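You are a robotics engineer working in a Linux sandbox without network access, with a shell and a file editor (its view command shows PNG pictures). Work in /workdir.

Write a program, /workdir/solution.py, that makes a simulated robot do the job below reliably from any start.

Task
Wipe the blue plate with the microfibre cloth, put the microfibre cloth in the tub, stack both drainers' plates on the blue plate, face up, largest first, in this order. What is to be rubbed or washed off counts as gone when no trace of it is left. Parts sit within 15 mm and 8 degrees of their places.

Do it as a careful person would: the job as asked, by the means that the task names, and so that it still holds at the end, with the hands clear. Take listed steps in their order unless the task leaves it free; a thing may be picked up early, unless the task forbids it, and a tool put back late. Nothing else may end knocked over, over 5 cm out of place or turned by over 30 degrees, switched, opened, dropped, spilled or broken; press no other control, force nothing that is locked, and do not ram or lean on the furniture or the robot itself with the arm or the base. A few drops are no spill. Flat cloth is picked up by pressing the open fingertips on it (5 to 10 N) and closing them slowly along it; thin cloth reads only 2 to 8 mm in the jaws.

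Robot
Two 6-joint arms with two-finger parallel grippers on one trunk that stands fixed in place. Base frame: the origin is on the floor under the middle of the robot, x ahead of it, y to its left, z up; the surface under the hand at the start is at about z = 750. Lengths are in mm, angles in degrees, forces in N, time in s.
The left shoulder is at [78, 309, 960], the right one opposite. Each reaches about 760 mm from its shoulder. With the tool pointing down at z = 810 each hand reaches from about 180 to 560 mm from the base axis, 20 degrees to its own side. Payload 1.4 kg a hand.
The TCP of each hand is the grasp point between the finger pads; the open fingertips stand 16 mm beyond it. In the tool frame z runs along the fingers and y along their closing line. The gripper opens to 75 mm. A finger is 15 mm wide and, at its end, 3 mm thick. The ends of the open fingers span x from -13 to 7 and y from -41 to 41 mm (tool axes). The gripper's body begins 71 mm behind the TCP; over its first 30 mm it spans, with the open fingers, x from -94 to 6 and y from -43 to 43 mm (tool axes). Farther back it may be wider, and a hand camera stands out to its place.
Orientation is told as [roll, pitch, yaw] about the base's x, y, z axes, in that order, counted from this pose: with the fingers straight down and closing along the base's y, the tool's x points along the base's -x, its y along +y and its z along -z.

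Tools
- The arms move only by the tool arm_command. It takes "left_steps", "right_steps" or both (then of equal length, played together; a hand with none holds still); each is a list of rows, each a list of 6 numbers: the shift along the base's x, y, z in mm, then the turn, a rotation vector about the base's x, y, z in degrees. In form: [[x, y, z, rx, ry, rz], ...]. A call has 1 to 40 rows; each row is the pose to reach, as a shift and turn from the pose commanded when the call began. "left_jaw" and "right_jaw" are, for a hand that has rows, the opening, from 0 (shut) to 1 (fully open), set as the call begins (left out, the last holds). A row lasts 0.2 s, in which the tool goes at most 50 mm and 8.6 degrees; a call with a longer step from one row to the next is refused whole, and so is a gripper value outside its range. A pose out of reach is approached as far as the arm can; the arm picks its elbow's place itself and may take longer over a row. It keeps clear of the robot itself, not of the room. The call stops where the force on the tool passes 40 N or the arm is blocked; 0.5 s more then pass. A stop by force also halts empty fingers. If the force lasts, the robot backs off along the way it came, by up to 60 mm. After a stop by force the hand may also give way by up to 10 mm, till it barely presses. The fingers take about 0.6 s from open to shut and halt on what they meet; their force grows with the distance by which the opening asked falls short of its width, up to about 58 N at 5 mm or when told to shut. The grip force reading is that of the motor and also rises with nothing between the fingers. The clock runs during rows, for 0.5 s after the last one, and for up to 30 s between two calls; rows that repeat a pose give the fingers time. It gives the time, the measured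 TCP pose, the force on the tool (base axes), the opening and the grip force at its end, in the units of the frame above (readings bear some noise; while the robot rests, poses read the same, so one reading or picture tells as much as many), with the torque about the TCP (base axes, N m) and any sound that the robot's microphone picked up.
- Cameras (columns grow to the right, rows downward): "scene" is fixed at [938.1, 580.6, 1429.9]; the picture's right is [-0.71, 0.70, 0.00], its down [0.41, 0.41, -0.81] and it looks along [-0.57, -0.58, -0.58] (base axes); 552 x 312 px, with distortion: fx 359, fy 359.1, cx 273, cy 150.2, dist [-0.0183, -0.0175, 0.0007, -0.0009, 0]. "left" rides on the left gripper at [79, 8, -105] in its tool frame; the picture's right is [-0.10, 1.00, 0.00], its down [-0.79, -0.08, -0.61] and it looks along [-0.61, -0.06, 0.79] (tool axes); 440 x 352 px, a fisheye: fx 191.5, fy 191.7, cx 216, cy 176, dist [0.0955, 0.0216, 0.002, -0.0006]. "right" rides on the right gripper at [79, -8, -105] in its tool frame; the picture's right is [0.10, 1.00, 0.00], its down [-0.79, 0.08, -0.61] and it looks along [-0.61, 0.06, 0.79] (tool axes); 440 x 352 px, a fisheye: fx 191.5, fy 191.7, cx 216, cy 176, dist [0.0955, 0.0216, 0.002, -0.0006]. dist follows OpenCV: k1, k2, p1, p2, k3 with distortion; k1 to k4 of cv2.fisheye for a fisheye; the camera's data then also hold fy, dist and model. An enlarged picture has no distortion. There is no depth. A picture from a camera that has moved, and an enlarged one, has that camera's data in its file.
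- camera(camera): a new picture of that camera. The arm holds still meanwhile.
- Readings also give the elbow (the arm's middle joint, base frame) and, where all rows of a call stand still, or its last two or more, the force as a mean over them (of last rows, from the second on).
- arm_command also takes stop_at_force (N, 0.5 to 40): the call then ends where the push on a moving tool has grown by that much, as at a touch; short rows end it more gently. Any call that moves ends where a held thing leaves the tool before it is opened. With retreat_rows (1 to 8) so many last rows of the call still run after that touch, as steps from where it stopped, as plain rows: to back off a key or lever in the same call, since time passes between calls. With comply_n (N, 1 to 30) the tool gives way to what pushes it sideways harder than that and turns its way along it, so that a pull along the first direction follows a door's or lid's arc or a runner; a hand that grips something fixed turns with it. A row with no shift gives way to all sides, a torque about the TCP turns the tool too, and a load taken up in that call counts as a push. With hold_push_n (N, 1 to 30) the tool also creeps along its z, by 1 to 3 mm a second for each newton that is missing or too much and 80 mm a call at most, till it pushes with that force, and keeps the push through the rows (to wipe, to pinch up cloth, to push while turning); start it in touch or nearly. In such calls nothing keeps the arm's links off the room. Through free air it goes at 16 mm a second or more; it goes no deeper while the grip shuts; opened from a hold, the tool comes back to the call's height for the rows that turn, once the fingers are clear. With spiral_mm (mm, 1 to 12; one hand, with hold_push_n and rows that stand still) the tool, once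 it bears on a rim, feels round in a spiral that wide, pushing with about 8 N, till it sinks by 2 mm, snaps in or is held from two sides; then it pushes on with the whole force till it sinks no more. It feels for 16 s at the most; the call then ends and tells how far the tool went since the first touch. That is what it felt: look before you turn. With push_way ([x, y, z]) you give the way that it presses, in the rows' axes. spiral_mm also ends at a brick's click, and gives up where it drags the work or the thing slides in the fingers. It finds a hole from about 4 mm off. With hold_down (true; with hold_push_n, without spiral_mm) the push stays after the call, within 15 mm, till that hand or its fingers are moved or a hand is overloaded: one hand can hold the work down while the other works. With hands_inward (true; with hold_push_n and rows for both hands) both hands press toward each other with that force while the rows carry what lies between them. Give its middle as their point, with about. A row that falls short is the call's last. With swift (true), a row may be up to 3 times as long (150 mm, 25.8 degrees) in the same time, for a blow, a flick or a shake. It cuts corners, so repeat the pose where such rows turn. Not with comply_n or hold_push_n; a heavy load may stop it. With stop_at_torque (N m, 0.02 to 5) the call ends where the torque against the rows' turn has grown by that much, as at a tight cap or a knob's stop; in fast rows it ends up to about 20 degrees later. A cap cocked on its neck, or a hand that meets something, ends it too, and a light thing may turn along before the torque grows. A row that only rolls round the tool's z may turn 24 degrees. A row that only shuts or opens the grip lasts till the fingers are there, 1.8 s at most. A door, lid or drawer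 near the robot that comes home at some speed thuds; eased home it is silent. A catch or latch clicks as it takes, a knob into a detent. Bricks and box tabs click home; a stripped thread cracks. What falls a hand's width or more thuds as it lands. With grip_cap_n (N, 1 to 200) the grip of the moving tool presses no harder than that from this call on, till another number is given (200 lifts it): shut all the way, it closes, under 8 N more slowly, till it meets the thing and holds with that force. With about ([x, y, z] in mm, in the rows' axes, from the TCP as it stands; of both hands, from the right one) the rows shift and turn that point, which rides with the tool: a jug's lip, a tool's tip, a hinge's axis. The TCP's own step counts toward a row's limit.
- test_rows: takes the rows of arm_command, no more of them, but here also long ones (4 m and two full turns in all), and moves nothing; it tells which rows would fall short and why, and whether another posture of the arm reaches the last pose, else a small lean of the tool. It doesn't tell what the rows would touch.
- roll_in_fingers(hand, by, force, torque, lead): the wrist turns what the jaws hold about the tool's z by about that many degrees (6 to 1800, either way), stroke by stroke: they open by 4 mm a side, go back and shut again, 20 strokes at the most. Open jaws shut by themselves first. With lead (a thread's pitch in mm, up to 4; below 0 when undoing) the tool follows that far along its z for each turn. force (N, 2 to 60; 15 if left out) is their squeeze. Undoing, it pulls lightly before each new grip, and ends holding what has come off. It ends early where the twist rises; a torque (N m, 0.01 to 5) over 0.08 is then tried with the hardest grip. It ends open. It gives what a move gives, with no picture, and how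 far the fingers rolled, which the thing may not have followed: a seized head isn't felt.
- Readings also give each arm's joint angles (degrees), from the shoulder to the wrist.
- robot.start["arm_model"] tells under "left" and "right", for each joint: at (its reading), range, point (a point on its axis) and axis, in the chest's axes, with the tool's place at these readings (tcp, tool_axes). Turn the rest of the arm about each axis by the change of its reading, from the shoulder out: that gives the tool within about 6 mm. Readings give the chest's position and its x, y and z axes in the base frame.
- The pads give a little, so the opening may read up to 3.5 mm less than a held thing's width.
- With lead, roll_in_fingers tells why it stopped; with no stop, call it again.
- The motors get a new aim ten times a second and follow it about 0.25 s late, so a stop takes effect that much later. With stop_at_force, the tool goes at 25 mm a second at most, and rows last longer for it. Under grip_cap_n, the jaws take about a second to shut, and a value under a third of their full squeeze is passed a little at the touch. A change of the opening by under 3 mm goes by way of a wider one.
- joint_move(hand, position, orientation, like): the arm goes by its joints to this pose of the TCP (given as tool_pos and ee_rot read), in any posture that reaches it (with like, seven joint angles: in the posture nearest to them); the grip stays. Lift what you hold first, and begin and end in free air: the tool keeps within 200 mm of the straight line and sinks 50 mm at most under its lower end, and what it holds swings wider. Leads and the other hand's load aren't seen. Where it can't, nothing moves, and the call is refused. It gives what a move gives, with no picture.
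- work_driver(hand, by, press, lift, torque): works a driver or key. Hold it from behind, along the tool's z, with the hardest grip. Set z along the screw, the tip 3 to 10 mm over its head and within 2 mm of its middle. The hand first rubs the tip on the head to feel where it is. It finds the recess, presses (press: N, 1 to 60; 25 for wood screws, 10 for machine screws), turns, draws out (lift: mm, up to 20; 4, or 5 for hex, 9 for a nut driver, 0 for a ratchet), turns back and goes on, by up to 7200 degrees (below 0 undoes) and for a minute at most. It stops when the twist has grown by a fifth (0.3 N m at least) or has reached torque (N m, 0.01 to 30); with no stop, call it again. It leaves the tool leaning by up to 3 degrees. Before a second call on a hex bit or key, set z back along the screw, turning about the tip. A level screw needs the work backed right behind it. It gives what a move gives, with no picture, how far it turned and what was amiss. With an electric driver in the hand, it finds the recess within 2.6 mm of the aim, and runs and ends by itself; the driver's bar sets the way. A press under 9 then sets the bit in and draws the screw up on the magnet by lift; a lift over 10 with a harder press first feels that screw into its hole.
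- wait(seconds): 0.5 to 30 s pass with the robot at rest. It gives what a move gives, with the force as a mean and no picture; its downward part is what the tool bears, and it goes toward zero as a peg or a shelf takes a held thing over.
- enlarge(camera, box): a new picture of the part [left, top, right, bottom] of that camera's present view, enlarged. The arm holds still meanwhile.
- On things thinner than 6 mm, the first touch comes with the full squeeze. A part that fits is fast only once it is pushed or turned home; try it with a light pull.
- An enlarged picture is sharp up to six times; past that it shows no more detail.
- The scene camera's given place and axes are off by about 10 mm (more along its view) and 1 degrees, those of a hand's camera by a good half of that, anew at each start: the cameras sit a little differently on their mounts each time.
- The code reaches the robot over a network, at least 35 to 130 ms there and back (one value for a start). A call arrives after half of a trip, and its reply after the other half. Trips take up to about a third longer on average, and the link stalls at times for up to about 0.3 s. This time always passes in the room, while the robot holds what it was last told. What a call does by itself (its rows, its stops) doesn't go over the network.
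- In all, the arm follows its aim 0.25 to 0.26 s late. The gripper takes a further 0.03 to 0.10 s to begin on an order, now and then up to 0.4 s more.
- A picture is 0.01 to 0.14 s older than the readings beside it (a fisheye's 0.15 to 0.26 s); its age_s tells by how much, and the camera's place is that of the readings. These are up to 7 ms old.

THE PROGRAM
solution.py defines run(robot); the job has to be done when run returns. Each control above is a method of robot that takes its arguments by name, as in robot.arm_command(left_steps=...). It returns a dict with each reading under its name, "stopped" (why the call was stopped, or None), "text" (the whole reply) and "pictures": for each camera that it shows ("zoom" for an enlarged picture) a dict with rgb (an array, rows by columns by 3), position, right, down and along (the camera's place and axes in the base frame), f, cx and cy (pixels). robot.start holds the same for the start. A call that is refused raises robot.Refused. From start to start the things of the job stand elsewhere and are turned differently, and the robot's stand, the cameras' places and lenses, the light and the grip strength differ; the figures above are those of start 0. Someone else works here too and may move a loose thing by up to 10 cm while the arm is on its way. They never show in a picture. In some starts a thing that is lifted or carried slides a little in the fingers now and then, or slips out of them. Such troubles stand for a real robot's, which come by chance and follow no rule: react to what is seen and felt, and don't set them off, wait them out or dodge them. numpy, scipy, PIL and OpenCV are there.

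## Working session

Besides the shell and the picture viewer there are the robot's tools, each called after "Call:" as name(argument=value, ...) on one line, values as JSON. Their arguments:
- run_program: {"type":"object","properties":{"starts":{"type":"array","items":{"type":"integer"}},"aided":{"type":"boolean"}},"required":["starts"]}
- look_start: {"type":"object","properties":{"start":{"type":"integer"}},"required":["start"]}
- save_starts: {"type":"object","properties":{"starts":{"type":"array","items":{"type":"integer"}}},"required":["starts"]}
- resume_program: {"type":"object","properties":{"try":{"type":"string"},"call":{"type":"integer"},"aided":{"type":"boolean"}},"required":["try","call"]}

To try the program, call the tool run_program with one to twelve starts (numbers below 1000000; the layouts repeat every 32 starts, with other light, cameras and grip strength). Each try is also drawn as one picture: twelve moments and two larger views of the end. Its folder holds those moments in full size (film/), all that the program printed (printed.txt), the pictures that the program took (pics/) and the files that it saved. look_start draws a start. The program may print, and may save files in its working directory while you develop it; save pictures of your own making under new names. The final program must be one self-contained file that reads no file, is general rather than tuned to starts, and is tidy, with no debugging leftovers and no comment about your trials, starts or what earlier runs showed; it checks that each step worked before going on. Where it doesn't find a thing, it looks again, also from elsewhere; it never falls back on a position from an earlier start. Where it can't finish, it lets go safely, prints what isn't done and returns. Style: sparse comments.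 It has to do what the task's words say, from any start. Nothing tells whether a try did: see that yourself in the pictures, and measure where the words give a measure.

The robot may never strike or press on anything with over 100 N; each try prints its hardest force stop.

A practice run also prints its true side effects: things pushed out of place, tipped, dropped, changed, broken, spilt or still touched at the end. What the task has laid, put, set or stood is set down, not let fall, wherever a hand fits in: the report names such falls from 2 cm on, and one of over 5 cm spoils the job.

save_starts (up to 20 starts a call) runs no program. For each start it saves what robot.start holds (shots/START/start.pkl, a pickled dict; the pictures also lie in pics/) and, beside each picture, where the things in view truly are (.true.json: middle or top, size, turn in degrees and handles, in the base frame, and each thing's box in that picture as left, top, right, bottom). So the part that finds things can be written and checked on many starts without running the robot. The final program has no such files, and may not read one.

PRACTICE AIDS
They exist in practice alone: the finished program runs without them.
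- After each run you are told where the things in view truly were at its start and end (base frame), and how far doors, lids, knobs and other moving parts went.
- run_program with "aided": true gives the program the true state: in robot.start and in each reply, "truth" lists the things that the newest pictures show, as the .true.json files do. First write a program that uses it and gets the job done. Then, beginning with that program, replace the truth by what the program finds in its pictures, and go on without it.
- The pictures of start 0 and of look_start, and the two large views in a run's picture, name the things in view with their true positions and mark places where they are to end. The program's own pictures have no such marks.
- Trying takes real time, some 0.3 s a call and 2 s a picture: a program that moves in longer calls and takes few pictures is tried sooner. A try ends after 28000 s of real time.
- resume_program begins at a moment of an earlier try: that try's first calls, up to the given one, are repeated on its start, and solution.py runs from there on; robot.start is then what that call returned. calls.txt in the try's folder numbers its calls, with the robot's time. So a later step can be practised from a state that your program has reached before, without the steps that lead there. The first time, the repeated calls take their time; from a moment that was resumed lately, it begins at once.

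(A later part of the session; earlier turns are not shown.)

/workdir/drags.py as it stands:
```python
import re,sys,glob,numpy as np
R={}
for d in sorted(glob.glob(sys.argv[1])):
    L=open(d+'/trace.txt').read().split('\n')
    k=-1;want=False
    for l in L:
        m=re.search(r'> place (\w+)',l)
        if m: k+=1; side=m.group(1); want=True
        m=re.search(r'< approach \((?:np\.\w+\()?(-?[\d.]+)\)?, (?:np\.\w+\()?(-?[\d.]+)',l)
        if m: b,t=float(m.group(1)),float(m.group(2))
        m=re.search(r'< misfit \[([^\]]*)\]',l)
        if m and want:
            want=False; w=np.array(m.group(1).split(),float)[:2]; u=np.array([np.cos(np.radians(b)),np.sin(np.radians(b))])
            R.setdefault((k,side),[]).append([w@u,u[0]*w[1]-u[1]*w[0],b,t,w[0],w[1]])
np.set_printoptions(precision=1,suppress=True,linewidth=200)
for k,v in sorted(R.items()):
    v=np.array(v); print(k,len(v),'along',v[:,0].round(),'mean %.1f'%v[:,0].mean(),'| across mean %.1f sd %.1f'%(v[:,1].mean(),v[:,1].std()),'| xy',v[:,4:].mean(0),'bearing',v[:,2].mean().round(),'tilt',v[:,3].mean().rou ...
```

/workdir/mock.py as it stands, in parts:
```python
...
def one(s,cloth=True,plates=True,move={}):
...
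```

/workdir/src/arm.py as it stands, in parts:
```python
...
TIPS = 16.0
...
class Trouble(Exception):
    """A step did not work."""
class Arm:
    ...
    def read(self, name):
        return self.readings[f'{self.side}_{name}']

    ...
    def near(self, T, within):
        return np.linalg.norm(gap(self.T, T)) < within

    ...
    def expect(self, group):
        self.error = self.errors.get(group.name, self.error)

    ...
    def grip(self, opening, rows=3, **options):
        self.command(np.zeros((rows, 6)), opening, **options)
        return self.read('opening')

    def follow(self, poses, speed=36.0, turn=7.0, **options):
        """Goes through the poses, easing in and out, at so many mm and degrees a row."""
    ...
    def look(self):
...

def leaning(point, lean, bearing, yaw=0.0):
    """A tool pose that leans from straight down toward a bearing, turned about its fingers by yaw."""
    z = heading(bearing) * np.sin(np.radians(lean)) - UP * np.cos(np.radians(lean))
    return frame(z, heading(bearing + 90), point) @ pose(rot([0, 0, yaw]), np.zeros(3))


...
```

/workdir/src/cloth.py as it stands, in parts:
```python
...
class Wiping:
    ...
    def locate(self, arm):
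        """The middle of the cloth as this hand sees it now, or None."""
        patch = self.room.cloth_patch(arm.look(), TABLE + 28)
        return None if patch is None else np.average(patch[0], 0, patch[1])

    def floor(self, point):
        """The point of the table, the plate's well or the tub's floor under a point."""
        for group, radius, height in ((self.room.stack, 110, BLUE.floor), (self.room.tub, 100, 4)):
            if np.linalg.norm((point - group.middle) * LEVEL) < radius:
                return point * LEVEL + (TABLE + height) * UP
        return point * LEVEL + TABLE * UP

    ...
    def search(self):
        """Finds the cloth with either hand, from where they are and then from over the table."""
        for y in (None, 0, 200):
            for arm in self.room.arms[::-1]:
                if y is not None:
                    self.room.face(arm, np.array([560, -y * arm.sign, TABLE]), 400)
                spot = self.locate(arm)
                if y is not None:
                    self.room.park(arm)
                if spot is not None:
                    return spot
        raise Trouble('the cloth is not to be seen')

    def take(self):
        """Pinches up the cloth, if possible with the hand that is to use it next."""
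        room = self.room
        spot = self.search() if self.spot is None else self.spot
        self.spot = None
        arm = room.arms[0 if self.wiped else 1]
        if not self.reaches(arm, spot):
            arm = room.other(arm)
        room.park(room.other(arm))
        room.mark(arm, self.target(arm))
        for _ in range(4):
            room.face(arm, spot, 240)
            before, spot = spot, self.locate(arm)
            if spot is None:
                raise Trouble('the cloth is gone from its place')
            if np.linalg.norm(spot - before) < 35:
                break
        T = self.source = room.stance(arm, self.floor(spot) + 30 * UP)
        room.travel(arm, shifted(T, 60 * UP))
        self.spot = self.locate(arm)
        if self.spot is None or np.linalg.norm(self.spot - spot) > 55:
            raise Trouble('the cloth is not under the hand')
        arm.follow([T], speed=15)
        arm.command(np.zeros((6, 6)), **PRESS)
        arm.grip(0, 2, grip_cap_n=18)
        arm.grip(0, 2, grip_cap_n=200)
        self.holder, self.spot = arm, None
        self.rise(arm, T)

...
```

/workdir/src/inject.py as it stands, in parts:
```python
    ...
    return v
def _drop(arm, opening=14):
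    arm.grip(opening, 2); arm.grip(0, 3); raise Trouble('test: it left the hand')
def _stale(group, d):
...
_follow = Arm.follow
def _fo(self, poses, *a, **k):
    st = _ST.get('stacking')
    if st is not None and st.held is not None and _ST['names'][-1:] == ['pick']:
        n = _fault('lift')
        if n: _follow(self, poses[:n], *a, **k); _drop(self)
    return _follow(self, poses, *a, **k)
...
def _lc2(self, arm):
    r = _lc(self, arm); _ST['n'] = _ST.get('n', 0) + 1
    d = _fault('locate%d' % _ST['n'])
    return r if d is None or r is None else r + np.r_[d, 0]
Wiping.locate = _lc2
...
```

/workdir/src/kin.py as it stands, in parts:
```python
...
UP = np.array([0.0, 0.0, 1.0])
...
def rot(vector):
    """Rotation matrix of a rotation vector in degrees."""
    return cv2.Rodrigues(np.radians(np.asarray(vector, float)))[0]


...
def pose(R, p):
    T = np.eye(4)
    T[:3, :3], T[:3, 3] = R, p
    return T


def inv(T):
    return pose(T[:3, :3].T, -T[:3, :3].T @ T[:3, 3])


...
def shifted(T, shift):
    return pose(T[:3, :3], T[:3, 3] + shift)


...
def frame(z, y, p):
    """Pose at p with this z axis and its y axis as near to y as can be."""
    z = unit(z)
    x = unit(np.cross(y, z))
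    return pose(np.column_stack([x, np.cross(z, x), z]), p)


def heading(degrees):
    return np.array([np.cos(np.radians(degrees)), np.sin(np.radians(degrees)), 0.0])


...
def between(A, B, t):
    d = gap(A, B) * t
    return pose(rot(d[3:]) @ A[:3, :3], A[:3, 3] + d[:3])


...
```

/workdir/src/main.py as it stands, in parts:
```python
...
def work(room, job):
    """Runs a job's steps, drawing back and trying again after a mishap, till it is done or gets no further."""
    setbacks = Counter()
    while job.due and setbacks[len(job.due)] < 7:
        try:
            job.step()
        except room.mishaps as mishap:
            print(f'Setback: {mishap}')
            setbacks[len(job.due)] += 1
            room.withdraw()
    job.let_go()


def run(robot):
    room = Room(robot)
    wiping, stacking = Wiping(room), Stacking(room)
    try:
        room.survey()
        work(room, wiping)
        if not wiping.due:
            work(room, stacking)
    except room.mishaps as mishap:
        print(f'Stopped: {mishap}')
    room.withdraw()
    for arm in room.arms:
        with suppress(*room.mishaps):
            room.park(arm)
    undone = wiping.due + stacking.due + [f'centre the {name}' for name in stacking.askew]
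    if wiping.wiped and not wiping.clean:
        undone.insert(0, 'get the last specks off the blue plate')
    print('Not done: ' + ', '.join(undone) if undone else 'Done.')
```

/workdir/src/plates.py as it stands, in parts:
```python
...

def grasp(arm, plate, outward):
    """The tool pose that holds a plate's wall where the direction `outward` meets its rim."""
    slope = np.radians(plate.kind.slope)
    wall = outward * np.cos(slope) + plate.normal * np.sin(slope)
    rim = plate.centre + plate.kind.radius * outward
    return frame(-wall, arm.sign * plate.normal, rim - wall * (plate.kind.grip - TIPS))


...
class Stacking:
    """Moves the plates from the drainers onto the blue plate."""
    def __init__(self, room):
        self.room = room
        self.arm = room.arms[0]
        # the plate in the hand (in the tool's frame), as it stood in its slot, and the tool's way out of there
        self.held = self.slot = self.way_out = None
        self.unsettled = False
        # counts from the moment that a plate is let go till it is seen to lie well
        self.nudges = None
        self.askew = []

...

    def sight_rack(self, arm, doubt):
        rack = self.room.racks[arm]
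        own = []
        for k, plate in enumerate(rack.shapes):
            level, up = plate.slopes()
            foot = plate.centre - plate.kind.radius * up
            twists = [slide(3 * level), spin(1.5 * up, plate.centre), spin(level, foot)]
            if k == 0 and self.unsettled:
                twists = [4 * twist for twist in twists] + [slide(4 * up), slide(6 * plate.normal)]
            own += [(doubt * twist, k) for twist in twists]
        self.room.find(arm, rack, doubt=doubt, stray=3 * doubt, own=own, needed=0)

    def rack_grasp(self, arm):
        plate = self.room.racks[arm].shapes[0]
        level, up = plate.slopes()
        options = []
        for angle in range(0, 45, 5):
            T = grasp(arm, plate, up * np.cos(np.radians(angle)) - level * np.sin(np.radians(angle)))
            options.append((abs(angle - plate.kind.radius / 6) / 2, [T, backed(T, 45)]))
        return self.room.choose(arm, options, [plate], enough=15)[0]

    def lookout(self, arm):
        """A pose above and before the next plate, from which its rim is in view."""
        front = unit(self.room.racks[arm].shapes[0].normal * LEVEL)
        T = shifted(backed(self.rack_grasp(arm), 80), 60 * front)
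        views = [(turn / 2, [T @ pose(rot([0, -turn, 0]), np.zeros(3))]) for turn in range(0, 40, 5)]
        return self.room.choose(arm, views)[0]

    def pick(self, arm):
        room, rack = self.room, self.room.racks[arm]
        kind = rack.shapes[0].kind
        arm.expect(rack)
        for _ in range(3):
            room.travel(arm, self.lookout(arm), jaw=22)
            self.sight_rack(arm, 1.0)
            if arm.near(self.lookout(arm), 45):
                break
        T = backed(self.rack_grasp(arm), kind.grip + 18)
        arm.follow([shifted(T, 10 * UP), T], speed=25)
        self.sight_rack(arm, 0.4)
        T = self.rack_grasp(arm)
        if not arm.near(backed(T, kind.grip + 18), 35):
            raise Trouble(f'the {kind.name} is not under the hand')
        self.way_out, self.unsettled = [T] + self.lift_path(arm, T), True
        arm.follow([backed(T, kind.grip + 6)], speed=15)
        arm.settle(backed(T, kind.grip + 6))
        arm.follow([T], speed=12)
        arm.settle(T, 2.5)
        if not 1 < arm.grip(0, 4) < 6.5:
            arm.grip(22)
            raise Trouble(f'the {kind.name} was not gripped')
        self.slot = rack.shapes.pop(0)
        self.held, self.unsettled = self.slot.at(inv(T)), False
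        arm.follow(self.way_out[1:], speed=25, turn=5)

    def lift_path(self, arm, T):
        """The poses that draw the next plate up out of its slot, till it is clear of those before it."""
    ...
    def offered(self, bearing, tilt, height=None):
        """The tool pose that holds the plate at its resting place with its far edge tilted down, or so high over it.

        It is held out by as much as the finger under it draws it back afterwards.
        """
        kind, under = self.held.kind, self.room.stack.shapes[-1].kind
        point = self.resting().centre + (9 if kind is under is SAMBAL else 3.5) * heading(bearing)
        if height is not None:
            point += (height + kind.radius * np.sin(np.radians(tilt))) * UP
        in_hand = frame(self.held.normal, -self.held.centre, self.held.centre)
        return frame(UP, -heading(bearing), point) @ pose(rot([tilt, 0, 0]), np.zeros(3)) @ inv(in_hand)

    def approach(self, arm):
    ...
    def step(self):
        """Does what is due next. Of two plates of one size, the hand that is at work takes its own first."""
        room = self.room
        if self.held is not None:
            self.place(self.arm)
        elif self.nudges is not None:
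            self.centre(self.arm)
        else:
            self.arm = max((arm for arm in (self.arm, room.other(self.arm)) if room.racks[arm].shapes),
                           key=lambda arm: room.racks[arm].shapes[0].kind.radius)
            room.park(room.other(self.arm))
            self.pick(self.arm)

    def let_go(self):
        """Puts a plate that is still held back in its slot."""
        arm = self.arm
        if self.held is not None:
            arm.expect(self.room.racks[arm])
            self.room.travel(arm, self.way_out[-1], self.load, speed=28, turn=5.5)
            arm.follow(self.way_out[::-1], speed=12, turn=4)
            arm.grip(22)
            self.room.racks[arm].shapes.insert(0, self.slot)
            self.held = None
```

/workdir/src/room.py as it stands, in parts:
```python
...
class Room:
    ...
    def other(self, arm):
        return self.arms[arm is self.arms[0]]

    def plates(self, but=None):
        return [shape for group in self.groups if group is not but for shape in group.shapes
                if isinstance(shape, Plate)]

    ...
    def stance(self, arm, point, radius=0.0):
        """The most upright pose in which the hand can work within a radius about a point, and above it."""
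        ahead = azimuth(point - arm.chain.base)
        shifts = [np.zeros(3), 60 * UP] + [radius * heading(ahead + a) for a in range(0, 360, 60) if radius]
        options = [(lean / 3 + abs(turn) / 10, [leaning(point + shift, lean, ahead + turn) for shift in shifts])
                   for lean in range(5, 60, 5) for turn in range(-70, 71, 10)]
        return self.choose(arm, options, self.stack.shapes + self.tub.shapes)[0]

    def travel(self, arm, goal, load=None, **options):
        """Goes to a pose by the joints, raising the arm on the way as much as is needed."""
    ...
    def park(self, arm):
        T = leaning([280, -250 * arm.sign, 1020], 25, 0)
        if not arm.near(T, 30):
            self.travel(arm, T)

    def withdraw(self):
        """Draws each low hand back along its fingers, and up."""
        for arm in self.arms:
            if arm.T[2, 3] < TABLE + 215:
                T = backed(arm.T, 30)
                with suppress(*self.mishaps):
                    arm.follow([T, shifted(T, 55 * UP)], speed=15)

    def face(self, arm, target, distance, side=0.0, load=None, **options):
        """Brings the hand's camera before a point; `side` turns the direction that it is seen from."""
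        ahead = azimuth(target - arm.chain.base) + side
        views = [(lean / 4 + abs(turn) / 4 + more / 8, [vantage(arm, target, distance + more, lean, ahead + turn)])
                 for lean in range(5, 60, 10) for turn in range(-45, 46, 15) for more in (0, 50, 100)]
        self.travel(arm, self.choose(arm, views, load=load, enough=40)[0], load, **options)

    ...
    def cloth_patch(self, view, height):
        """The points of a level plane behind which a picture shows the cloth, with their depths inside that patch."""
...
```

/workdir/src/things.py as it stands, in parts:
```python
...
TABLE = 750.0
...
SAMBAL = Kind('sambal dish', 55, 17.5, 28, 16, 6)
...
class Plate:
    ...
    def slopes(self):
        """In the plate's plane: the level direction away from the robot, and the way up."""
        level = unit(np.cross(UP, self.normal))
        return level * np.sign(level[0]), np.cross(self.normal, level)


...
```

View /workdir/pics/a.png

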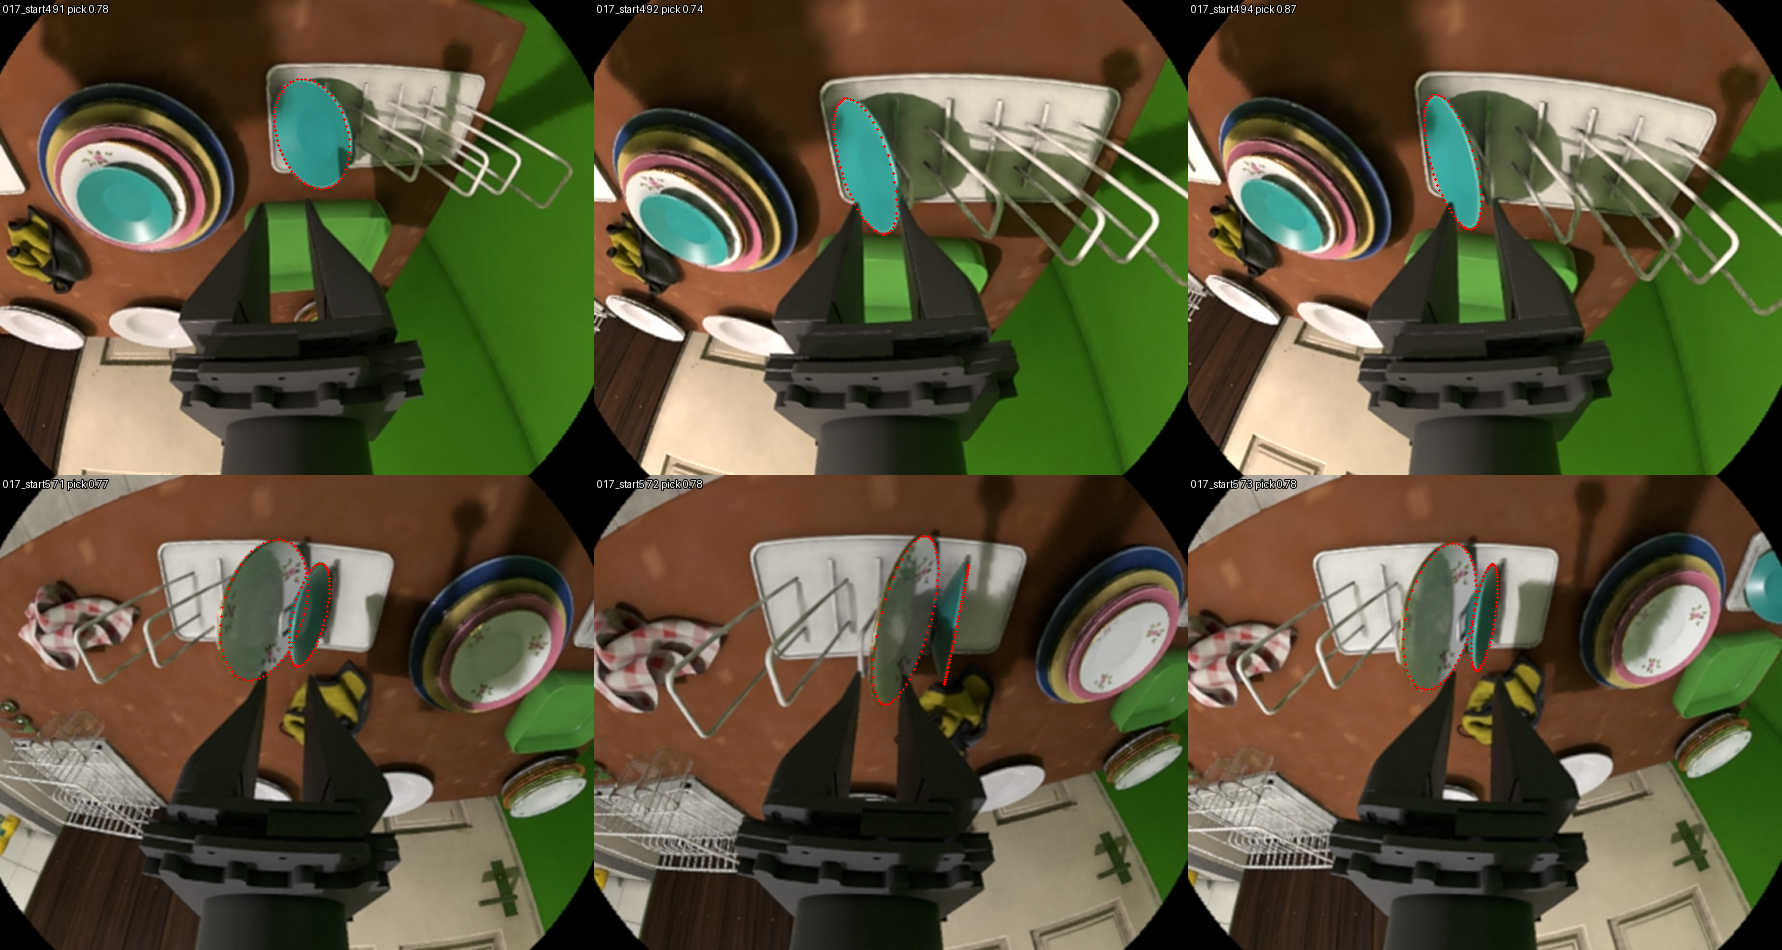

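```bash
cd /workdir; awk '/> pick right/{f=1} f' runs/017_start8/trace.txt | head -22 | tail -14 | cut -c1-170; for s in 10 12 13 15; do echo == $s; grep -E "patch#|has_moved (True|False)|FAULT" runs/017_start$s/trace.txt | cut -c1-150; done; python3 drags.py 'runs/017_start[367]'; grep -c "> nudge" runs/017_start[34567]/trace.txt
```

```text
  45.9 c35   r n1   [ 362. -476.  967.] lag [ 1. -1.  2.] op 22.0 F [-3.  1. -1.] T:ename [-106. -419.  848.] tilt 70 
  46.6 c36   r n1   [ 364. -476.  967.] lag [-1. -1.  2.] op 22.0 F [-4.  1. -1.] T:ename [-106. -419.  848.] tilt 70 
  47.4 c37   r n1   [ 363. -477.  968.] lag [-0. -0.  1.] op 22.0 F [ 2. -1. -0.] T:ename [-106. -419.  848.] tilt 70 
  48.7 c38   r n4   [ 372. -477.  947.] lag [-1.  1. -7.] op 22.0 F [ 2. -2.  3.] T:ename [-106. -419.  848.] tilt 70 
  49.4 c39   r n1   [ 370. -476.  940.] lag [0. 0. 0.] op 22.0 F [-5.  2.  0.] T:ename [-106. -419.  848.] tilt 70 
  51.0 c40   r n4 jaw0  [ 370. -476.  940.] lag [0. 0. 0.] op 4.2 F [ 0. -0.  3.] T:ename [-105. -419.  848.] tilt 70 
  53.5 c41   r n10   [ 329. -540. 1110.] lag [ 2. -0. 16.] op 3.6 F [-0.  4. -8.] T:ename [-110. -482. 1032.] tilt 64 
  53.5 c41  > place right
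  53.5 c42    fit#19 place/sight_held 0.82 [0.9] x [-0.9  0.2  0.1 -0.3  0.   0.8] 
  53.5 c42    < sight_held centre [ 2.2 36.7 89.5] slope 20.2 pivot 1.3 depth 24.3
  53.5 c42    < approach (35, np.float64(18.5))
  59.2 c43   r n24   [411. -93. 914.] lag [5. 4. 9.] op 3.6 F [ 5.  1. -2.] T:ename [-10. -15. 865.] tilt 24 
  59.2 c43   !! place Trouble('test: never')
  59.2 c43  > withdraw
== 10
   5.5 c8    patch#7 (17253, array([ 612.4, -251.8,  778. ])) T:cloth [627.0, -271.0, 767.0] top 800.0 blue [490.0, -40.0]
  14.5 c14   patch#10 (17649, array([ 621. , -256.1,  778. ])) T:cloth [627.0, -271.0, 767.0] top 800.0 blue [490.0, -40.0]
  15.8 c16   patch#11 (16533, array([ 616.2, -260.1,  778. ])) T:cloth [627.0, -271.0, 767.0] top 800.0 blue [490.0, -40.0]
  29.2 c22   FAULT clothright 0 1
  40.0 c28   patch#12 (13716, array([ 608.8, -226.5,  778. ])) T:cloth [628.0, -277.0, 763.0] top 803.0 blue [490.0, -40.0]
  45.0 c33   patch#15 (19719, array([ 615.5, -255.1,  778. ])) T:cloth [628.0, -277.0, 763.0] top 803.0 blue [490.0, -40.0]
  47.3 c35   patch#16 (19170, array([ 616.3, -251.9,  778. ])) T:cloth [628.0, -277.0, 763.0] top 803.0 blue [490.0, -40.0]
  64.1 c43    < has_moved False
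  97.7 c55   < has_moved False
 112.0 c64   patch#23 (17694, array([467.6, -40.3, 778. ])) T:cloth [480.0, -38.0, 783.0] top 826.0 blue [490.0, -40.0]
 113.5 c66   patch#24 (21942, array([462.9, -30.5, 778. ])) T:cloth [480.0, -38.0, 783.0] top 826.0 blue [490.0, -40.0]
 130.6 c74   < has_moved False
 138.6 c79   patch#27 (9648, array([608.5, 222.5, 795. ])) T:cloth [630.0, 216.0, 781.0] top 835.0 blue [490.0, -40.0]
== 12
   4.7 c8    patch#7 (18612, array([ 564.4, -212.7,  778. ])) T:cloth [577.0, -221.0, 767.0] top 800.0 blue [440.0, 10.0]
   4.7 c8    FAULT locate1 0 [-60, -80]
  13.6 c14   patch#10 (15741, array([ 560.3, -237.1,  778. ])) T:cloth [577.0, -221.0, 767.0] top 800.0 blue [440.0, 10.0]
  15.0 c16   patch#11 (16902, array([ 568.5, -227.6,  778. ])) T:cloth [577.0, -221.0, 767.0] top 800.0 blue [440.0, 10.0]
  15.0 c16   FAULT locate3 0 [-40, -80]
  16.5 c18   patch#12 (16272, array([ 556.5, -236.6,  778. ])) T:cloth [577.0, -221.0, 767.0] top 800.0 blue [440.0, 10.0]
  18.0 c20   patch#13 (16929, array([ 567.8, -228.2,  778. ])) T:cloth [577.0, -221.0, 767.0] top 800.0 blue [440.0, 10.0]
  20.0 c22   patch#14 (16875, array([ 574. , -224.6,  778. ])) T:cloth [577.0, -221.0, 767.0] top 800.0 blue [440.0, 10.0]
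  36.8 c30    < has_moved False
  70.3 c42   < has_moved False
  84.9 c51   patch#21 (15552, array([430.1,   0.7, 778. ])) T:cloth [443.0, 8.0, 778.0] top 821.0 blue [440.0, 10.0]
  86.4 c53   patch#22 (25659, array([424.9,   7. , 778. ])) T:cloth [443.0, 8.0, 778.0] top 821.0 blue [440.0, 10.0]
  99.7 c59  FAULT targetleft 0 [-70, -70]
 102.5 c61   < has_moved True
 104.6 c63   < has_moved False
 112.2 c68   patch#26 (11601, array([572.4, 258.7, 795. ])) T:cloth [587.0, 254.0, 776.0] top 817.0 blue [440.0, 10.0]
== 13
   4.7 c8    patch#7 (18225, array([ 555.1, -220.4,  778. ])) T:cloth [577.0, -221.0, 767.0] top 800.0 blue [440.0, 10.0]
  13.3 c14   patch#10 (17118, array([ 571. , -232.5,  778. ])) T:cloth [577.0, -221.0, 767.0] top 800.0 blue [440.0, 10.0]
  15.5 c16   patch#11 (20556, array([ 601.5, -221.9,  778. ])) T:cloth [577.0, -221.0, 767.0] top 800.0 blue [440.0, 10.0]
  29.4 c22   FAULT targetright 0 [-60, 70]
  33.2 c24    < has_moved True
  35.2 c26    < has_moved False
  68.7 c38   < has_moved False
  82.9 c47   patch#19 (10764, array([424.1, -17. , 778. ])) T:cloth [437.0, 1.0, 780.0] top 829.0 blue [440.0, 10.0]
  84.9 c49   patch#20 (9792, array([420.1, -20.3, 778. ])) T:cloth [437.0, 1.0, 780.0] top 826.0 blue [440.0, 10.0]
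  98.6 c55  FAULT clothleft 0 1
 110.0 c61   patch#21 (19476, array([450.2, -37.8, 778. ])) T:cloth [433.0, -21.0, 779.0] top 812.0 blue [440.0, 10.0]
 115.8 c66   patch#24 (21582, array([435.1, -14.2, 778. ])) T:cloth [433.0, -21.0, 779.0] top 812.0 blue [440.0, 10.0]
 117.3 c68   patch#25 (25668, array([422.5, -11.4, 778. ])) T:cloth [433.0, -21.0, 779.0] top 812.0 blue [440.0, 10.0]
 134.8 c76   < has_moved False
 142.6 c81   patch#28 (11907, array([588.6, 253.4, 795. ])) T:cloth [588.0, 253.0, 781.0] top 827.0 blue [440.0, 10.0]
== 15
   3.7 c8    patch#7 (18990, array([ 613.8, -172.4,  778. ])) T:cloth [627.0, -171.0, 767.0] top 800.0 blue [490.0, 60.0]
  12.5 c14   patch#10 (18477, array([ 615.2, -181. ,  778. ])) T:cloth [627.0, -171.0, 767.0] top 800.0 blue [490.0, 60.0]
  14.2 c16   patch#11 (16758, array([ 607.8, -183.7,  778. ])) T:cloth [627.0, -171.0, 767.0] top 800.0 blue [490.0, 60.0]
(0, 'left') 3 along [-8. -6.  2.] mean -4.3 | across mean 0.0 sd 1.7 | xy [-3.5  2.5] bearing -35.0 tilt 18.0
(1, 'right') 3 along [2. 1. 3.] mean 2.3 | across mean -1.6 sd 1.6 | xy [2.8 0. ] bearing 35.0 tilt 18.0
(2, 'right') 3 along [-4.  1.  5.] mean 0.5 | across mean -0.9 sd 0.7 | xy [ 0.9 -0.5] bearing 35.0 tilt 10.0
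(3, 'left') 3 along [1. 3. 5.] mean 3.3 | across mean -0.3 sd 2.4 | xy [ 2.5 -2.1] bearing -35.0 tilt 10.0
(4, 'left') 3 along [6. 5. 0.] mean 3.6 | across mean 0.4 sd 0.9 | xy [ 3.2 -1.7] bearing -35.0 tilt 10.0
(5, 'left') 3 along [-6. -4.  2.] mean -2.7 | across mean 1.5 sd 1.3 | xy [-1.4  2.7] bearing -35.0 tilt 12.0
(6, 'right') 3 along [-3. -2. -2.] mean -2.5 | across mean -2.5 sd 0.9 | xy [-0.6 -3.5] bearing 35.0 tilt 12.0
(7, 'right') 3 along [-7.  1. -3.] mean -2.9 | across mean 1.9 sd 3.5 | xy [-3.5 -0.1] bearing 35.0 tilt 7.0
(8, 'left') 3 along [15. 12. 19.] mean 15.3 | across mean 3.1 sd 0.8 | xy [14.3 -6.2] bearing -35.0 tilt 7.0
runs/017_start3/trace.txt:2
runs/017_start4/trace.txt:1
runs/017_start5/trace.txt:0
runs/017_start6/trace.txt:1
runs/017_start7/trace.txt:1
```

```bash
cd /workdir; for s in 3 6 7; do echo == $s; tac runs/017_start$s/trace.txt | awk '{print} /> place left/{exit}' | tac | grep -E " l n|misfit \[|sight_held c" | tail -n +4 | head -22 | cut -c1-150; done
```

```text
== 3
 335.4 c231  l n4   [460.  -5. 876.] lag [ -1.  -1. -10.] op 2.6 F [ 1. -0.  2.] T:samba [ 12.  -1. 863.] tilt 6 
 335.4 c232   < sight_held centre [ -0.5 -25.5  48.8] slope 27.8 pivot -0.5 depth 16.0
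 337.8 c233  l n4   [458.  -5. 847.] lag [ 0. -1. -2.] op 2.6 F [1. 0. 4.] T:samba [ 10.  -2. 834.] tilt 7 
 339.0 c234  l n3   [458.  -6. 834.] lag [1. 0. 1.] op 2.6 F [-3.  2.  1.] T:samba [ 10.  -3. 820.] tilt 7 
 340.3 c235   l n2 jaw22  [458.  -6. 835.] lag [-0.  0. -0.] op 21.4 F [-1.  1.  2.] T:samba [  8.  -2. 818.] tilt 1 
 343.1 c236   l n11   [441.   5. 842.] lag [-5.  5.  4.] op 21.4 F [ 5. -3. -0.] T:samba [-10.   7. 820.] tilt 5 
 344.6 c237   l n4   [427.  13. 899.] lag [ 7. -4. 11.] op 21.4 F [-1.  1. -3.] T:samba [-12.   8. 819.] tilt 3 
 344.6 c238  < misfit [14.1 -5.7  0. ] top-under [-16.    4.8   5.1] n [ 1.  -1.4] top z 823.2 T:samba [-12.   8. 819.] tilt 3
 351.7 c239  l n15 jaw0  [486. -24. 886.] lag [ -1.   0. -16.] op 0.0 F [-7.  6. -2.] T:samba [-12.   8. 819.] tilt 3 
 351.7 c240   < misfit [15.9 -4.6 -0. ] top-under [-17.7   3.8   6.8] n [ 1.4 -1.9] top z 825.0 T:samba [-12.   8. 819.] tilt 3
 357.6 c241  l n6   [486. -26. 837.] lag [-2.  1. -1.] op 0.0 F [-12.  10.  -2.] T:samba [-12.   8. 819.] tilt 3 
 359.0 c242  l n4   [492. -31. 832.] lag [ -6.   5. -17.] op 0.0 F [ 0. -0.  6.] T:samba [ -7.   4. 817.] tilt 1 
 360.2 c243  l n3   [498. -32. 832.] lag [4. 2. 0.] op 0.0 F [-10.   7.   4.] T:samba [ -2.   1. 817.] tilt 0 
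 361.3 c244  l n2   [499. -32. 832.] lag [ 3.  2. -0.] op 0.0 F [-6.  3.  4.] T:samba [ -2.   1. 817.] tilt 0 
 362.4 c245  l n2   [500. -32. 832.] lag [2. 2. 0.] op 0.0 F [-10.   7.   4.] T:samba [  0.   1. 817.] tilt 0 
 364.1 c246  l n5   [500. -25. 880.] lag [ 1. -7. 22.] op 0.0 F [-0.  0. -1.] T:samba [  0.   2. 817.] tilt 0 
 364.1 c247  < misfit [ 4.5 -0.9 -0. ] top-under [-6.3  0.2  6.8] n [-0.  -0.2] top z 825.0 T:samba [  0.   2. 817.] tilt 0
 369.6 c248  l n7   [491. -19. 953.] lag [-2.  0.  8.] op 0.0 F [-1.  0.  1.] T:samba [  0.   2. 817.] tilt 0  left hand out of reach, approached as f
 373.2 c249 l n14   [ 278.  252. 1003.] lag [ 2. -2. 17.] op 0.0 F [ 0. -3. -4.] T:samba [  0.   2. 817.] tilt 0 
== 6
 290.7 c204  l n5   [457. -24. 862.] lag [-1. -1.  1.] op 2.5 F [-1.  2.  4.] T:samba [  9. -10. 851.] tilt 7 
 290.7 c205   < sight_held centre [ -0.9 -25.5  48.6] slope 27.6 pivot -1.0 depth 16.1
 292.7 c206  l n3   [456. -26. 842.] lag [0. 1. 1.] op 2.5 F [0. 0. 2.] T:samba [  8. -11. 830.] tilt 7 
 293.8 c207  l n3   [455. -25. 832.] lag [ 1.  1. -0.] op 2.5 F [-2.  0.  2.] T:samba [  9. -11. 820.] tilt 7 
 295.0 c208   l n2 jaw22  [456. -26. 834.] lag [-1.  1. -2.] op 21.6 F [-0.  2.  3.] T:samba [  7. -10. 818.] tilt 2 
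 297.8 c209   l n11   [440. -13. 841.] lag [-6.  4.  3.] op 21.4 F [ 5. -3. -2.] T:samba [ -9.  -3. 819.] tilt 3 
 299.1 c210   l n4   [424.  -2. 897.] lag [ 9. -6. 11.] op 21.6 F [ 0.  1. -2.] T:samba [-10.  -1. 818.] tilt 1 
 299.1 c211  < misfit [11.4 -5.5  0. ] top-under [-12.1   7.4   5.7] n [1.1 0.8] top z 821.2 T:samba [-10.  -1. 818.] tilt 1
 303.7 c212  l n15 jaw0  [488. -47. 884.] lag [ -3.   1. -15.] op 0.0 F [ 2. -2.  1.] T:samba [-10.  -1. 818.] tilt 1 
 303.7 c213   < misfit [12.3 -5.9 -0. ] top-under [-13.    7.8   6.8] n [1.6 0.9] top z 822.3 T:samba [-10.  -1. 818.] tilt 1
 308.5 c214  l n5   [483. -48. 838.] lag [ 2.  4. -5.] op 0.0 F [-6.  5.  0.] T:samba [-10.  -1. 818.] tilt 1 
 309.2 c215  l n1   [485. -44. 834.] lag [ 0.  1. -0.] op 0.0 F [-1.  0.  2.] T:samba [-10.  -1. 818.] tilt 1 
 310.6 c216  l n4   [491. -49. 829.] lag [ -6.   4. -18.] op 0.0 F [ 4. -4.  9.] T:samba [ -5.  -6. 817.] tilt 1 
 311.7 c217  l n3   [497. -51. 829.] lag [ 1.  1. -0.] op 0.0 F [-8.  6.  5.] T:samba [  1.  -9. 817.] tilt 1 
 313.3 c218  l n5   [490. -46. 872.] lag [ 7. -6. 28.] op 0.0 F [-6.  5. -2.] T:samba [  1.  -9. 817.] tilt 1 
 313.3 c219  < misfit [ 1.5  4.1 -0. ] top-under [-1.9 -2.1  7.5] n [0.5 1.9] top z 822.9 T:samba [  1.  -9. 817.] tilt 1
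 318.5 c220  l n7   [481. -40. 955.] lag [-2. -0. -1.] op 0.0 F [ 1. -0.  1.] T:samba [  1.  -9. 817.] tilt 1  left hand out of reach, approached as f
 322.2 c221 l n15   [ 277.  254. 1007.] lag [ 3. -4. 13.] op 0.0 F [-1. -0. -2.] T:samba [  1.  -9. 817.] tilt 1 
== 7
 290.5 c204  l n5   [450. -10. 862.] lag [0. 1. 1.] op 2.5 F [-2.  2.  3.] T:samba [  5.  -4. 849.] tilt 6 
 290.5 c205   < sight_held centre [ -0.9 -25.8  48.7] slope 28.2 pivot -0.9 depth 15.9
 292.6 c206  l n3   [449.  -9. 845.] lag [ 2.  0. -1.] op 2.5 F [1. 1. 2.] T:samba [  3.  -3. 831.] tilt 7 
 293.7 c207  l n3   [448. -10. 833.] lag [ 2.  1. -0.] op 2.5 F [-4.  4.  2.] T:samba [  2.  -4. 819.] tilt 7 
 294.9 c208   l n2 jaw22  [449. -10. 833.] lag [-0.  0. -0.] op 21.5 F [-3.  2.  2.] T:samba [  0.  -2. 819.] tilt 1 
 297.7 c209   l n11   [432.   6. 839.] lag [-3.  1.  4.] op 21.5 F [ 7. -5. -2.] T:samba [-20.   9. 818.] tilt 3 
 299.1 c210   l n4   [419.  12. 900.] lag [ 5. -2.  6.] op 21.5 F [-0.  0. -3.] T:samba [-20.   9. 817.] tilt 1 
 299.1 c211  < misfit [17.5 -7.5  0. ] top-under [-18.3   5.6   5.3] n [0.3 0.2] top z 821.3 T:samba [-20.   9. 817.] tilt 1
 303.7 c212  l n15 jaw0  [480. -30. 883.] lag [ -3.   1. -13.] op 0.0 F [-4.  5.  0.] T:samba [-20.   9. 817.] tilt 1 
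 303.7 c213   < misfit [19.3 -5.9 -0. ] top-under [-20.5   4.3   6.4] n [ 0.4 -0. ] top z 822.5 T:samba [-20.   9. 817.] tilt 1
 309.1 c214  l n6   [477. -31. 838.] lag [-2.  2. -4.] op 0.0 F [1. 0. 2.] T:samba [-20.   9. 817.] tilt 1 
 309.9 c215  l n1   [476. -29. 832.] lag [-0. -1.  2.] op 0.0 F [-4.  3.  1.] T:samba [-20.   9. 817.] tilt 1 
 311.3 c216  l n4   [483. -35. 830.] lag [ -7.   6. -20.] op 0.0 F [ 3. -1.  8.] T:samba [-12.   3. 817.] tilt 0 
 312.7 c217  l n4   [485. -33. 830.] lag [10. -2.  0.] op 0.0 F [-12.   8.   7.] T:samba [-12.   3. 817.] tilt 0 
 313.8 c218  l n3   [498. -39. 830.] lag [-3.  4. -0.] op 0.0 F [-14.  10.   4.] T:samba [  1.  -4. 817.] tilt 0 
 314.8 c219  l n2   [498. -39. 831.] lag [-3.  4. -1.] op 0.0 F [ 6. -6.  8.] T:samba [  1.  -4. 817.] tilt 0 
 316.4 c220  l n5   [489. -29. 875.] lag [  9. -10.  26.] op 0.0 F [-12.   9.  -3.] T:samba [ -5.   3. 817.] tilt 0 
 316.4 c221  < misfit [ 4.4 -1.7 -0. ] top-under [-5.9  0.3  6.9] n [-0.1 -0.1] top z 823.1 T:samba [ -5.   3. 817.] tilt 0
 321.5 c222  l n7   [480. -22. 940.] lag [-0. -1. 18.] op 0.0 F [-4.  3.  0.] T:samba [ -5.   3. 817.] tilt 0  left hand out of reach, approached as f
 325.1 c223 l n14   [ 276.  252. 1009.] lag [ 4. -2. 11.] op 0.0 F [-2.  1. -5.] T:samba [ -5.   3. 817.] tilt 0 
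```

```bash
cd /workdir; cat > ed.py <<'EOF'
def edit(path, *pairs):
    s=open(path).read()
    for a,b in pairs:
        assert s.count(a)==1,(path,a,s.count(a))
        s=s.replace(a,b)
    open(path,'w').write(s)
EOF
python3 - <<'EOF'
from ed import edit
s=open('src/plates.py').read()
i=s.index('    def let_go(self):')
open('src/plates.py','w').write(s[:i]+'''    def let_go(self):
        """Puts a plate that is still held back in its slot. The fingers open only once it is down."""
        room, arm = self.room, self.arm
        if self.held is None:
            return
        arm.expect(room.racks[arm])
        *way, home = [P @ inv(self.in_hand()) for P in self.way_out[::-1]]
        room.travel(arm, way[0], self.load, speed=28, turn=5.5)
        for back in (8, 16, 0):
            with suppress(Trouble):
                arm.follow([shifted(T, -back * self.slot.normal) for T in way] + [home], speed=12, turn=4)
            if arm.near(home, 25):
                arm.grip(22)
                room.racks[arm].shapes.insert(0, self.slot)
                self.held = None
                return room.withdraw()
            arm.follow(way[:1], speed=25)
        raise Trouble(f'the {self.held.kind.name} can be set down nowhere')
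''')
edit('src/plates.py',
('''def grasp(arm, plate, outward):
    """The tool pose that holds a plate's wall where the direction `outward` meets its rim."""
''','''def grasp(arm, plate, outward, wire):
    """The tool pose that holds a plate's wall where `outward` meets its rim, with the tips above the wire behind it."""
'''),
('''    return frame(-wall, arm.sign * plate.normal, rim - wall * (plate.kind.grip - TIPS))
''','''    depth = np.clip(rim[2] - wire.corners[:, 2].max() - 7, 9, plate.kind.grip)
    return frame(-wall, arm.sign * plate.normal, rim - wall * (depth - TIPS))
'''),
('''        plate = self.room.racks[arm].shapes[0]
        level, up = plate.slopes()
        options = []
        for angle in range(0, 45, 5):
            T = grasp(arm, plate, up * np.cos(np.radians(angle)) - level * np.sin(np.radians(angle)))
''','''        rack = self.room.racks[arm]
        plate, wire = rack.shapes[0], rack.fittings[-len(rack.shapes)]
        level, up = plate.slopes()
        options = []
        for angle in range(0, 45, 5):
            T = grasp(arm, plate, up * np.cos(np.radians(angle)) - level * np.sin(np.radians(angle)), wire)
'''),
("and the tool's way out of there","and its way out of there"),
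('''    def sight_rack(self, arm, doubt):''','''    def in_hand(self):
        return frame(self.held.normal, -self.held.centre, self.held.centre)

    def sight_rack(self, arm, doubt):'''),
('''        self.way_out, self.unsettled = [T] + self.lift_path(arm, T), True
''','''        path, self.unsettled = self.lift_path(arm, T), True
'''),
('''        arm.follow(self.way_out[1:], speed=25, turn=5)
''','''        self.way_out = [P @ self.in_hand() for P in [T] + path]
        arm.follow(path, speed=25, turn=5)
'''),
("(9 if kind is under is SAMBAL else 3.5)","(13 if kind is under is SAMBAL else 2.5)"),
('''        in_hand = frame(self.held.normal, -self.held.centre, self.held.centre)
        return frame(UP, -heading(bearing), point) @ pose(rot([tilt, 0, 0]), np.zeros(3)) @ inv(in_hand)
''','''        return frame(UP, -heading(bearing), point) @ turned([tilt, 0, 0]) @ inv(self.in_hand())
'''),
("[T @ pose(rot([0, -turn, 0]), np.zeros(3))]","[T @ turned([0, -turn, 0])]"))
edit('src/kin.py',('''def inv(T):''','''def turned(vector):
    return pose(rot(vector), np.zeros(3))


def inv(T):'''))
edit('src/arm.py',("@ pose(rot([0, 0, yaw]), np.zeros(3))",""),("def leaning(point, lean, bearing, yaw=0.0):","def leaning(point, lean, bearing):"),
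("toward a bearing, turned about its fingers by yaw.","toward a bearing."),("heading(bearing + 90), point) \n","heading(bearing + 90), point)\n"))
edit('src/main.py',("    room.withdraw()\n    for arm in room.arms:","    for arm in room.arms:"))
edit('src/cloth.py',
('''        """The middle of the cloth as this hand sees it now, or None."""
        patch = self.room.cloth_patch(arm.look(), TABLE + 28)
        return None if patch is None else np.average(patch[0], 0, patch[1])
''','''        """The middle of the cloth as this hand sees it now."""
        patch = self.room.cloth_patch(arm.look(), TABLE + 28)
        if patch is None:
            raise Trouble('the cloth is not in sight')
        return np.average(patch[0], 0, patch[1])
'''),
('''        for y in (None, 0, 200):
            for arm in self.room.arms[::-1]:
                if y is not None:
                    self.room.face(arm, np.array([560, -y * arm.sign, TABLE]), 400)
                spot = self.locate(arm)
                if y is not None:
                    self.room.park(arm)
                if spot is not None:
                    return spot
''','''        room = self.room
        for y in (None, 0, 200):
            for arm in room.arms[::-1]:
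                if y is not None:
                    room.park(room.other(arm))
                    room.face(arm, np.array([560, -y * arm.sign, TABLE]), 400)
                with suppress(Trouble):
                    return self.locate(arm)
'''),
('''            if spot is None:
                raise Trouble('the cloth is gone from its place')
''',''),
('''        T = self.source = room.stance(arm, self.floor(spot) + 30 * UP)
        room.travel(arm, shifted(T, 60 * UP))
        self.spot = self.locate(arm)
        if self.spot is None or np.linalg.norm(self.spot - spot) > 55:
            raise Trouble('the cloth is not under the hand')
''','''        for _ in range(3):
            T = room.stance(arm, self.floor(spot) + 30 * UP)
            room.travel(arm, shifted(T, 60 * UP))
            before, spot = spot, self.locate(arm)
            if np.linalg.norm(spot - before) < 55:
                break
'''),
("self.holder, self.spot = arm, None","self.holder, self.source = arm, T"))
edit('src/inject.py',("def _drop(arm, opening=14):\n    arm.grip(opening, 2)","def _drop(arm, opening=16):\n    arm.grip(opening, 4)"),
("if n: _follow(self, poses[:n], *a, **k); _drop(self)","if n: _follow(self, poses[:int(n)] + [between(poses[int(n) - 1], poses[int(n)], n % 1)], *a, **k); _drop(self)"),
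("return r if d is None or r is None else","return r if d is None else"))
EOF
grep -n "leaning(" src/{room,cloth,plates,arm}.py | grep -v def | cut -c1-140
cat > plan.py <<'EOF'
PLAN = {
 3: ('plates', {('lift',k):1.6 for k in range(9)}),
 4: ('plates', {('lift',6):3, ('lift',7):3, ('lift',8):3, ('lift',5):3, ('lift',2):3}),
 5: ('plates', {('lift',6):2, ('lift',7):2, ('lift',8):2, ('lift',5):2, ('lift',1):2}),
 6: ('plates', {('lift',k):2.5 for k in range(9)}),
 8: ('plates', {('never',1):1}),
 17: ('plates', {('never',0):1}),
 19: ('plates', {('never',3):1}),
 12: ('cloth', {('locate3',0):[-40,-80]}),
}
EOF
./build.sh "$(cat src/inject.py plan.py)"; python3 mock.py "[0,9]" | cut -c1-300
```

```text
src/room.py:59:        options = [(lean / 3 + abs(turn) / 10, [leaning(point + shift, lean, ahead + turn) for shift in shifts])
src/room.py:85:        T = leaning([280, -250 * arm.sign, 1020], 25, 0)
src/room.py:172:            arm.follow([leaning([280, -170 * arm.sign, 1020], 25, 0)], jaw=75)
src/cloth.py:66:        options = [(more / 2 + near / 2, [leaning(point + near * back, lean + more, way)])
src/cloth.py:162:        options = [(abs(way - 75) / 5 + lean / 5, [leaning(middle + 190 * heading(-way * arm.sign), lean, 0)])
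src/arm.py:145:    R = leaning(np.zeros(3), lean, bearing)[:3, :3]
1551 ../solution.py
0 [490. -40.] t290 cpu4 rtake25/3 rwipe20/31 ltake20/-40 len35/18 ren35/18 rsn35/10 lsn35/10 lsn35/10 lca35/12 rca35/12 rsa35/7 lsa35/7 []
9 [490.  60.] t290 cpu4 rtake35/-17 rwipe35/40 ltake10/-31 len35/18 ren35/18 rsn35/10 lsn35/10 lsn35/10 lca35/12 rca35/12 rsa35/7 lsa35/7 []
```

```bash
cd /workdir; cat > mock2.py <<'EOF'
from mock import *
import mock,builtins
Stacking.misfit=lambda *a:np.zeros(3)
for s in (9,2):
    for what,ds in (('blue',([100,0,0],[-90,0,0],[70,-40,0],[-60,30,0])),('tub',([100,0,0],[70,70,0],[0,100,0],[0,-90,0])),('cloth',([100,0,0],[70,70,0],[0,100,0],[0,-100,0]))):
        for d in ds:
            print(what,d,end=' '); one(s,plates=what=='blue',move={what:np.array(d)})
EOF
python3 mock2.py | cut -c1-330
```

```text
blue [100, 0, 0] 9 [490.  60.] t291 cpu4 rtake35/-17 rwipe55/34 ltake30/-26 len35/18 ren35/18 rsn35/10 lsn35/10 lsn35/10 lca35/12 rca35/12 rsa35/7 lsa35/7 [((4, 10), 'r/wipe')]
blue [-90, 0, 0] 9 [490.  60.] t292 cpu4 rtake35/-17 rwipe20/47 ltake5/-37 len40/18 ren35/18 rsn35/10 lsn35/10 lsn35/10 lca35/12 rca35/12 rsa35/7 lsa35/7 []
blue [70, -40, 0] 9 [490.  60.] t291 cpu4 rtake35/-17 rwipe40/33 ltake25/-31 len35/18 ren35/18 rsn35/10 lsn35/10 lsn35/10 lca35/12 rca35/12 rsa35/7 lsa35/7 []
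blue [-60, 30, 0] 9 [490.  60.] t293 cpu4 rtake35/-17 rwipe30/47 ltake5/-32 len25/18 ren35/18 rsn35/10 lsn25/10 lsn25/10 lca25/12 rca35/12 rsa35/7 lsa35/7 []
tub [100, 0, 0] 9 [490.  60.] t86 cpu1 rtake35/-17 rwipe35/40 ltake10/-31 []
tub [70, 70, 0] 9 [490.  60.] t86 cpu1 rtake35/-17 rwipe35/40 ltake10/-31 []
tub [0, 100, 0] 9 [490.  60.] t86 cpu1 rtake35/-17 rwipe35/40 ltake10/-31 []
tub [0, -90, 0] 9 [490.  60.] t84 cpu1 rtake35/-17 rwipe35/40 ltake10/-31 []
cloth [100, 0, 0] 9 [490.  60.] t85 cpu2 rtake50/11 rwipe35/40 ltake10/-31 [((4, 1), 'r/take')]
cloth [70, 70, 0] 9 [490.  60.] t84 cpu2 rtake50/17 rwipe35/40 ltake10/-31 [((11, 13), 'r/take')]
cloth [0, 100, 0] 9 [490.  60.] t83 cpu1 rtake35/22 rwipe35/40 ltake10/-31 []
cloth [0, -100, 0] 9 [490.  60.] t87 cpu2 rtake40/-57 rwipe35/40 ltake10/-31 [((11, 4), 'r/take')]
blue [100, 0, 0] 2 [440.  10.] t289 cpu4 rtake15/9 rwipe35/33 ltake25/-33 len30/18 ren35/18 rsn35/10 lsn35/10 lsn35/10 lca35/12 rca35/12 rsa35/7 lsa35/7 []
blue [-90, 0, 0] 2 [440.  10.] t294 cpu4 rtake15/9 rwipe5/47 ltake5/-47 len45/21 ren30/18 rsn35/10 lsn45/10 lsn45/10 lca35/12 rca35/12 rsa35/7 lsa35/7 []
blue [70, -40, 0] 2 [440.  10.] t289 cpu4 rtake15/9 rwipe25/31 ltake25/-38 len35/18 ren35/18 rsn35/10 lsn35/10 lsn35/10 lca35/12 rca35/12 rsa35/7 lsa35/7 []
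blue [-60, 30, 0] 2 [440.  10.] t295 cpu4 rtake15/9 rwipe15/47 ltake5/-41 len20/21 ren35/18 rsn35/10 lsn20/10 lsn20/10 lca30/12 rca35/12 rsa35/7 lsa35/7 []
tub [100, 0, 0] 2 [440.  10.] t84 cpu1 rtake15/9 rwipe20/39 ltake5/-39 []
tub [70, 70, 0] 2 [440.  10.] t84 cpu1 rtake15/9 rwipe20/39 ltake5/-39 []
tub [0, 100, 0] 2 [440.  10.] t84 cpu1 rtake15/9 rwipe20/39 ltake5/-39 []
tub [0, -90, 0] 2 [440.  10.] t82 cpu1 rtake15/9 rwipe20/39 ltake5/-39 []
cloth [100, 0, 0] 2 [440.  10.] t84 cpu1 rtake40/7 rwipe20/39 ltake5/-39 []
cloth [70, 70, 0] 2 [440.  10.] t83 cpu1 rtake35/14 rwipe20/39 ltake5/-39 []
cloth [0, 100, 0] 2 [440.  10.] t83 cpu1 rtake20/19 rwipe20/39 ltake5/-39 []
cloth [0, -100, 0] 2 [440.  10.] t84 cpu1 rtake15/-2 rwipe20/39 ltake5/-39 []
```

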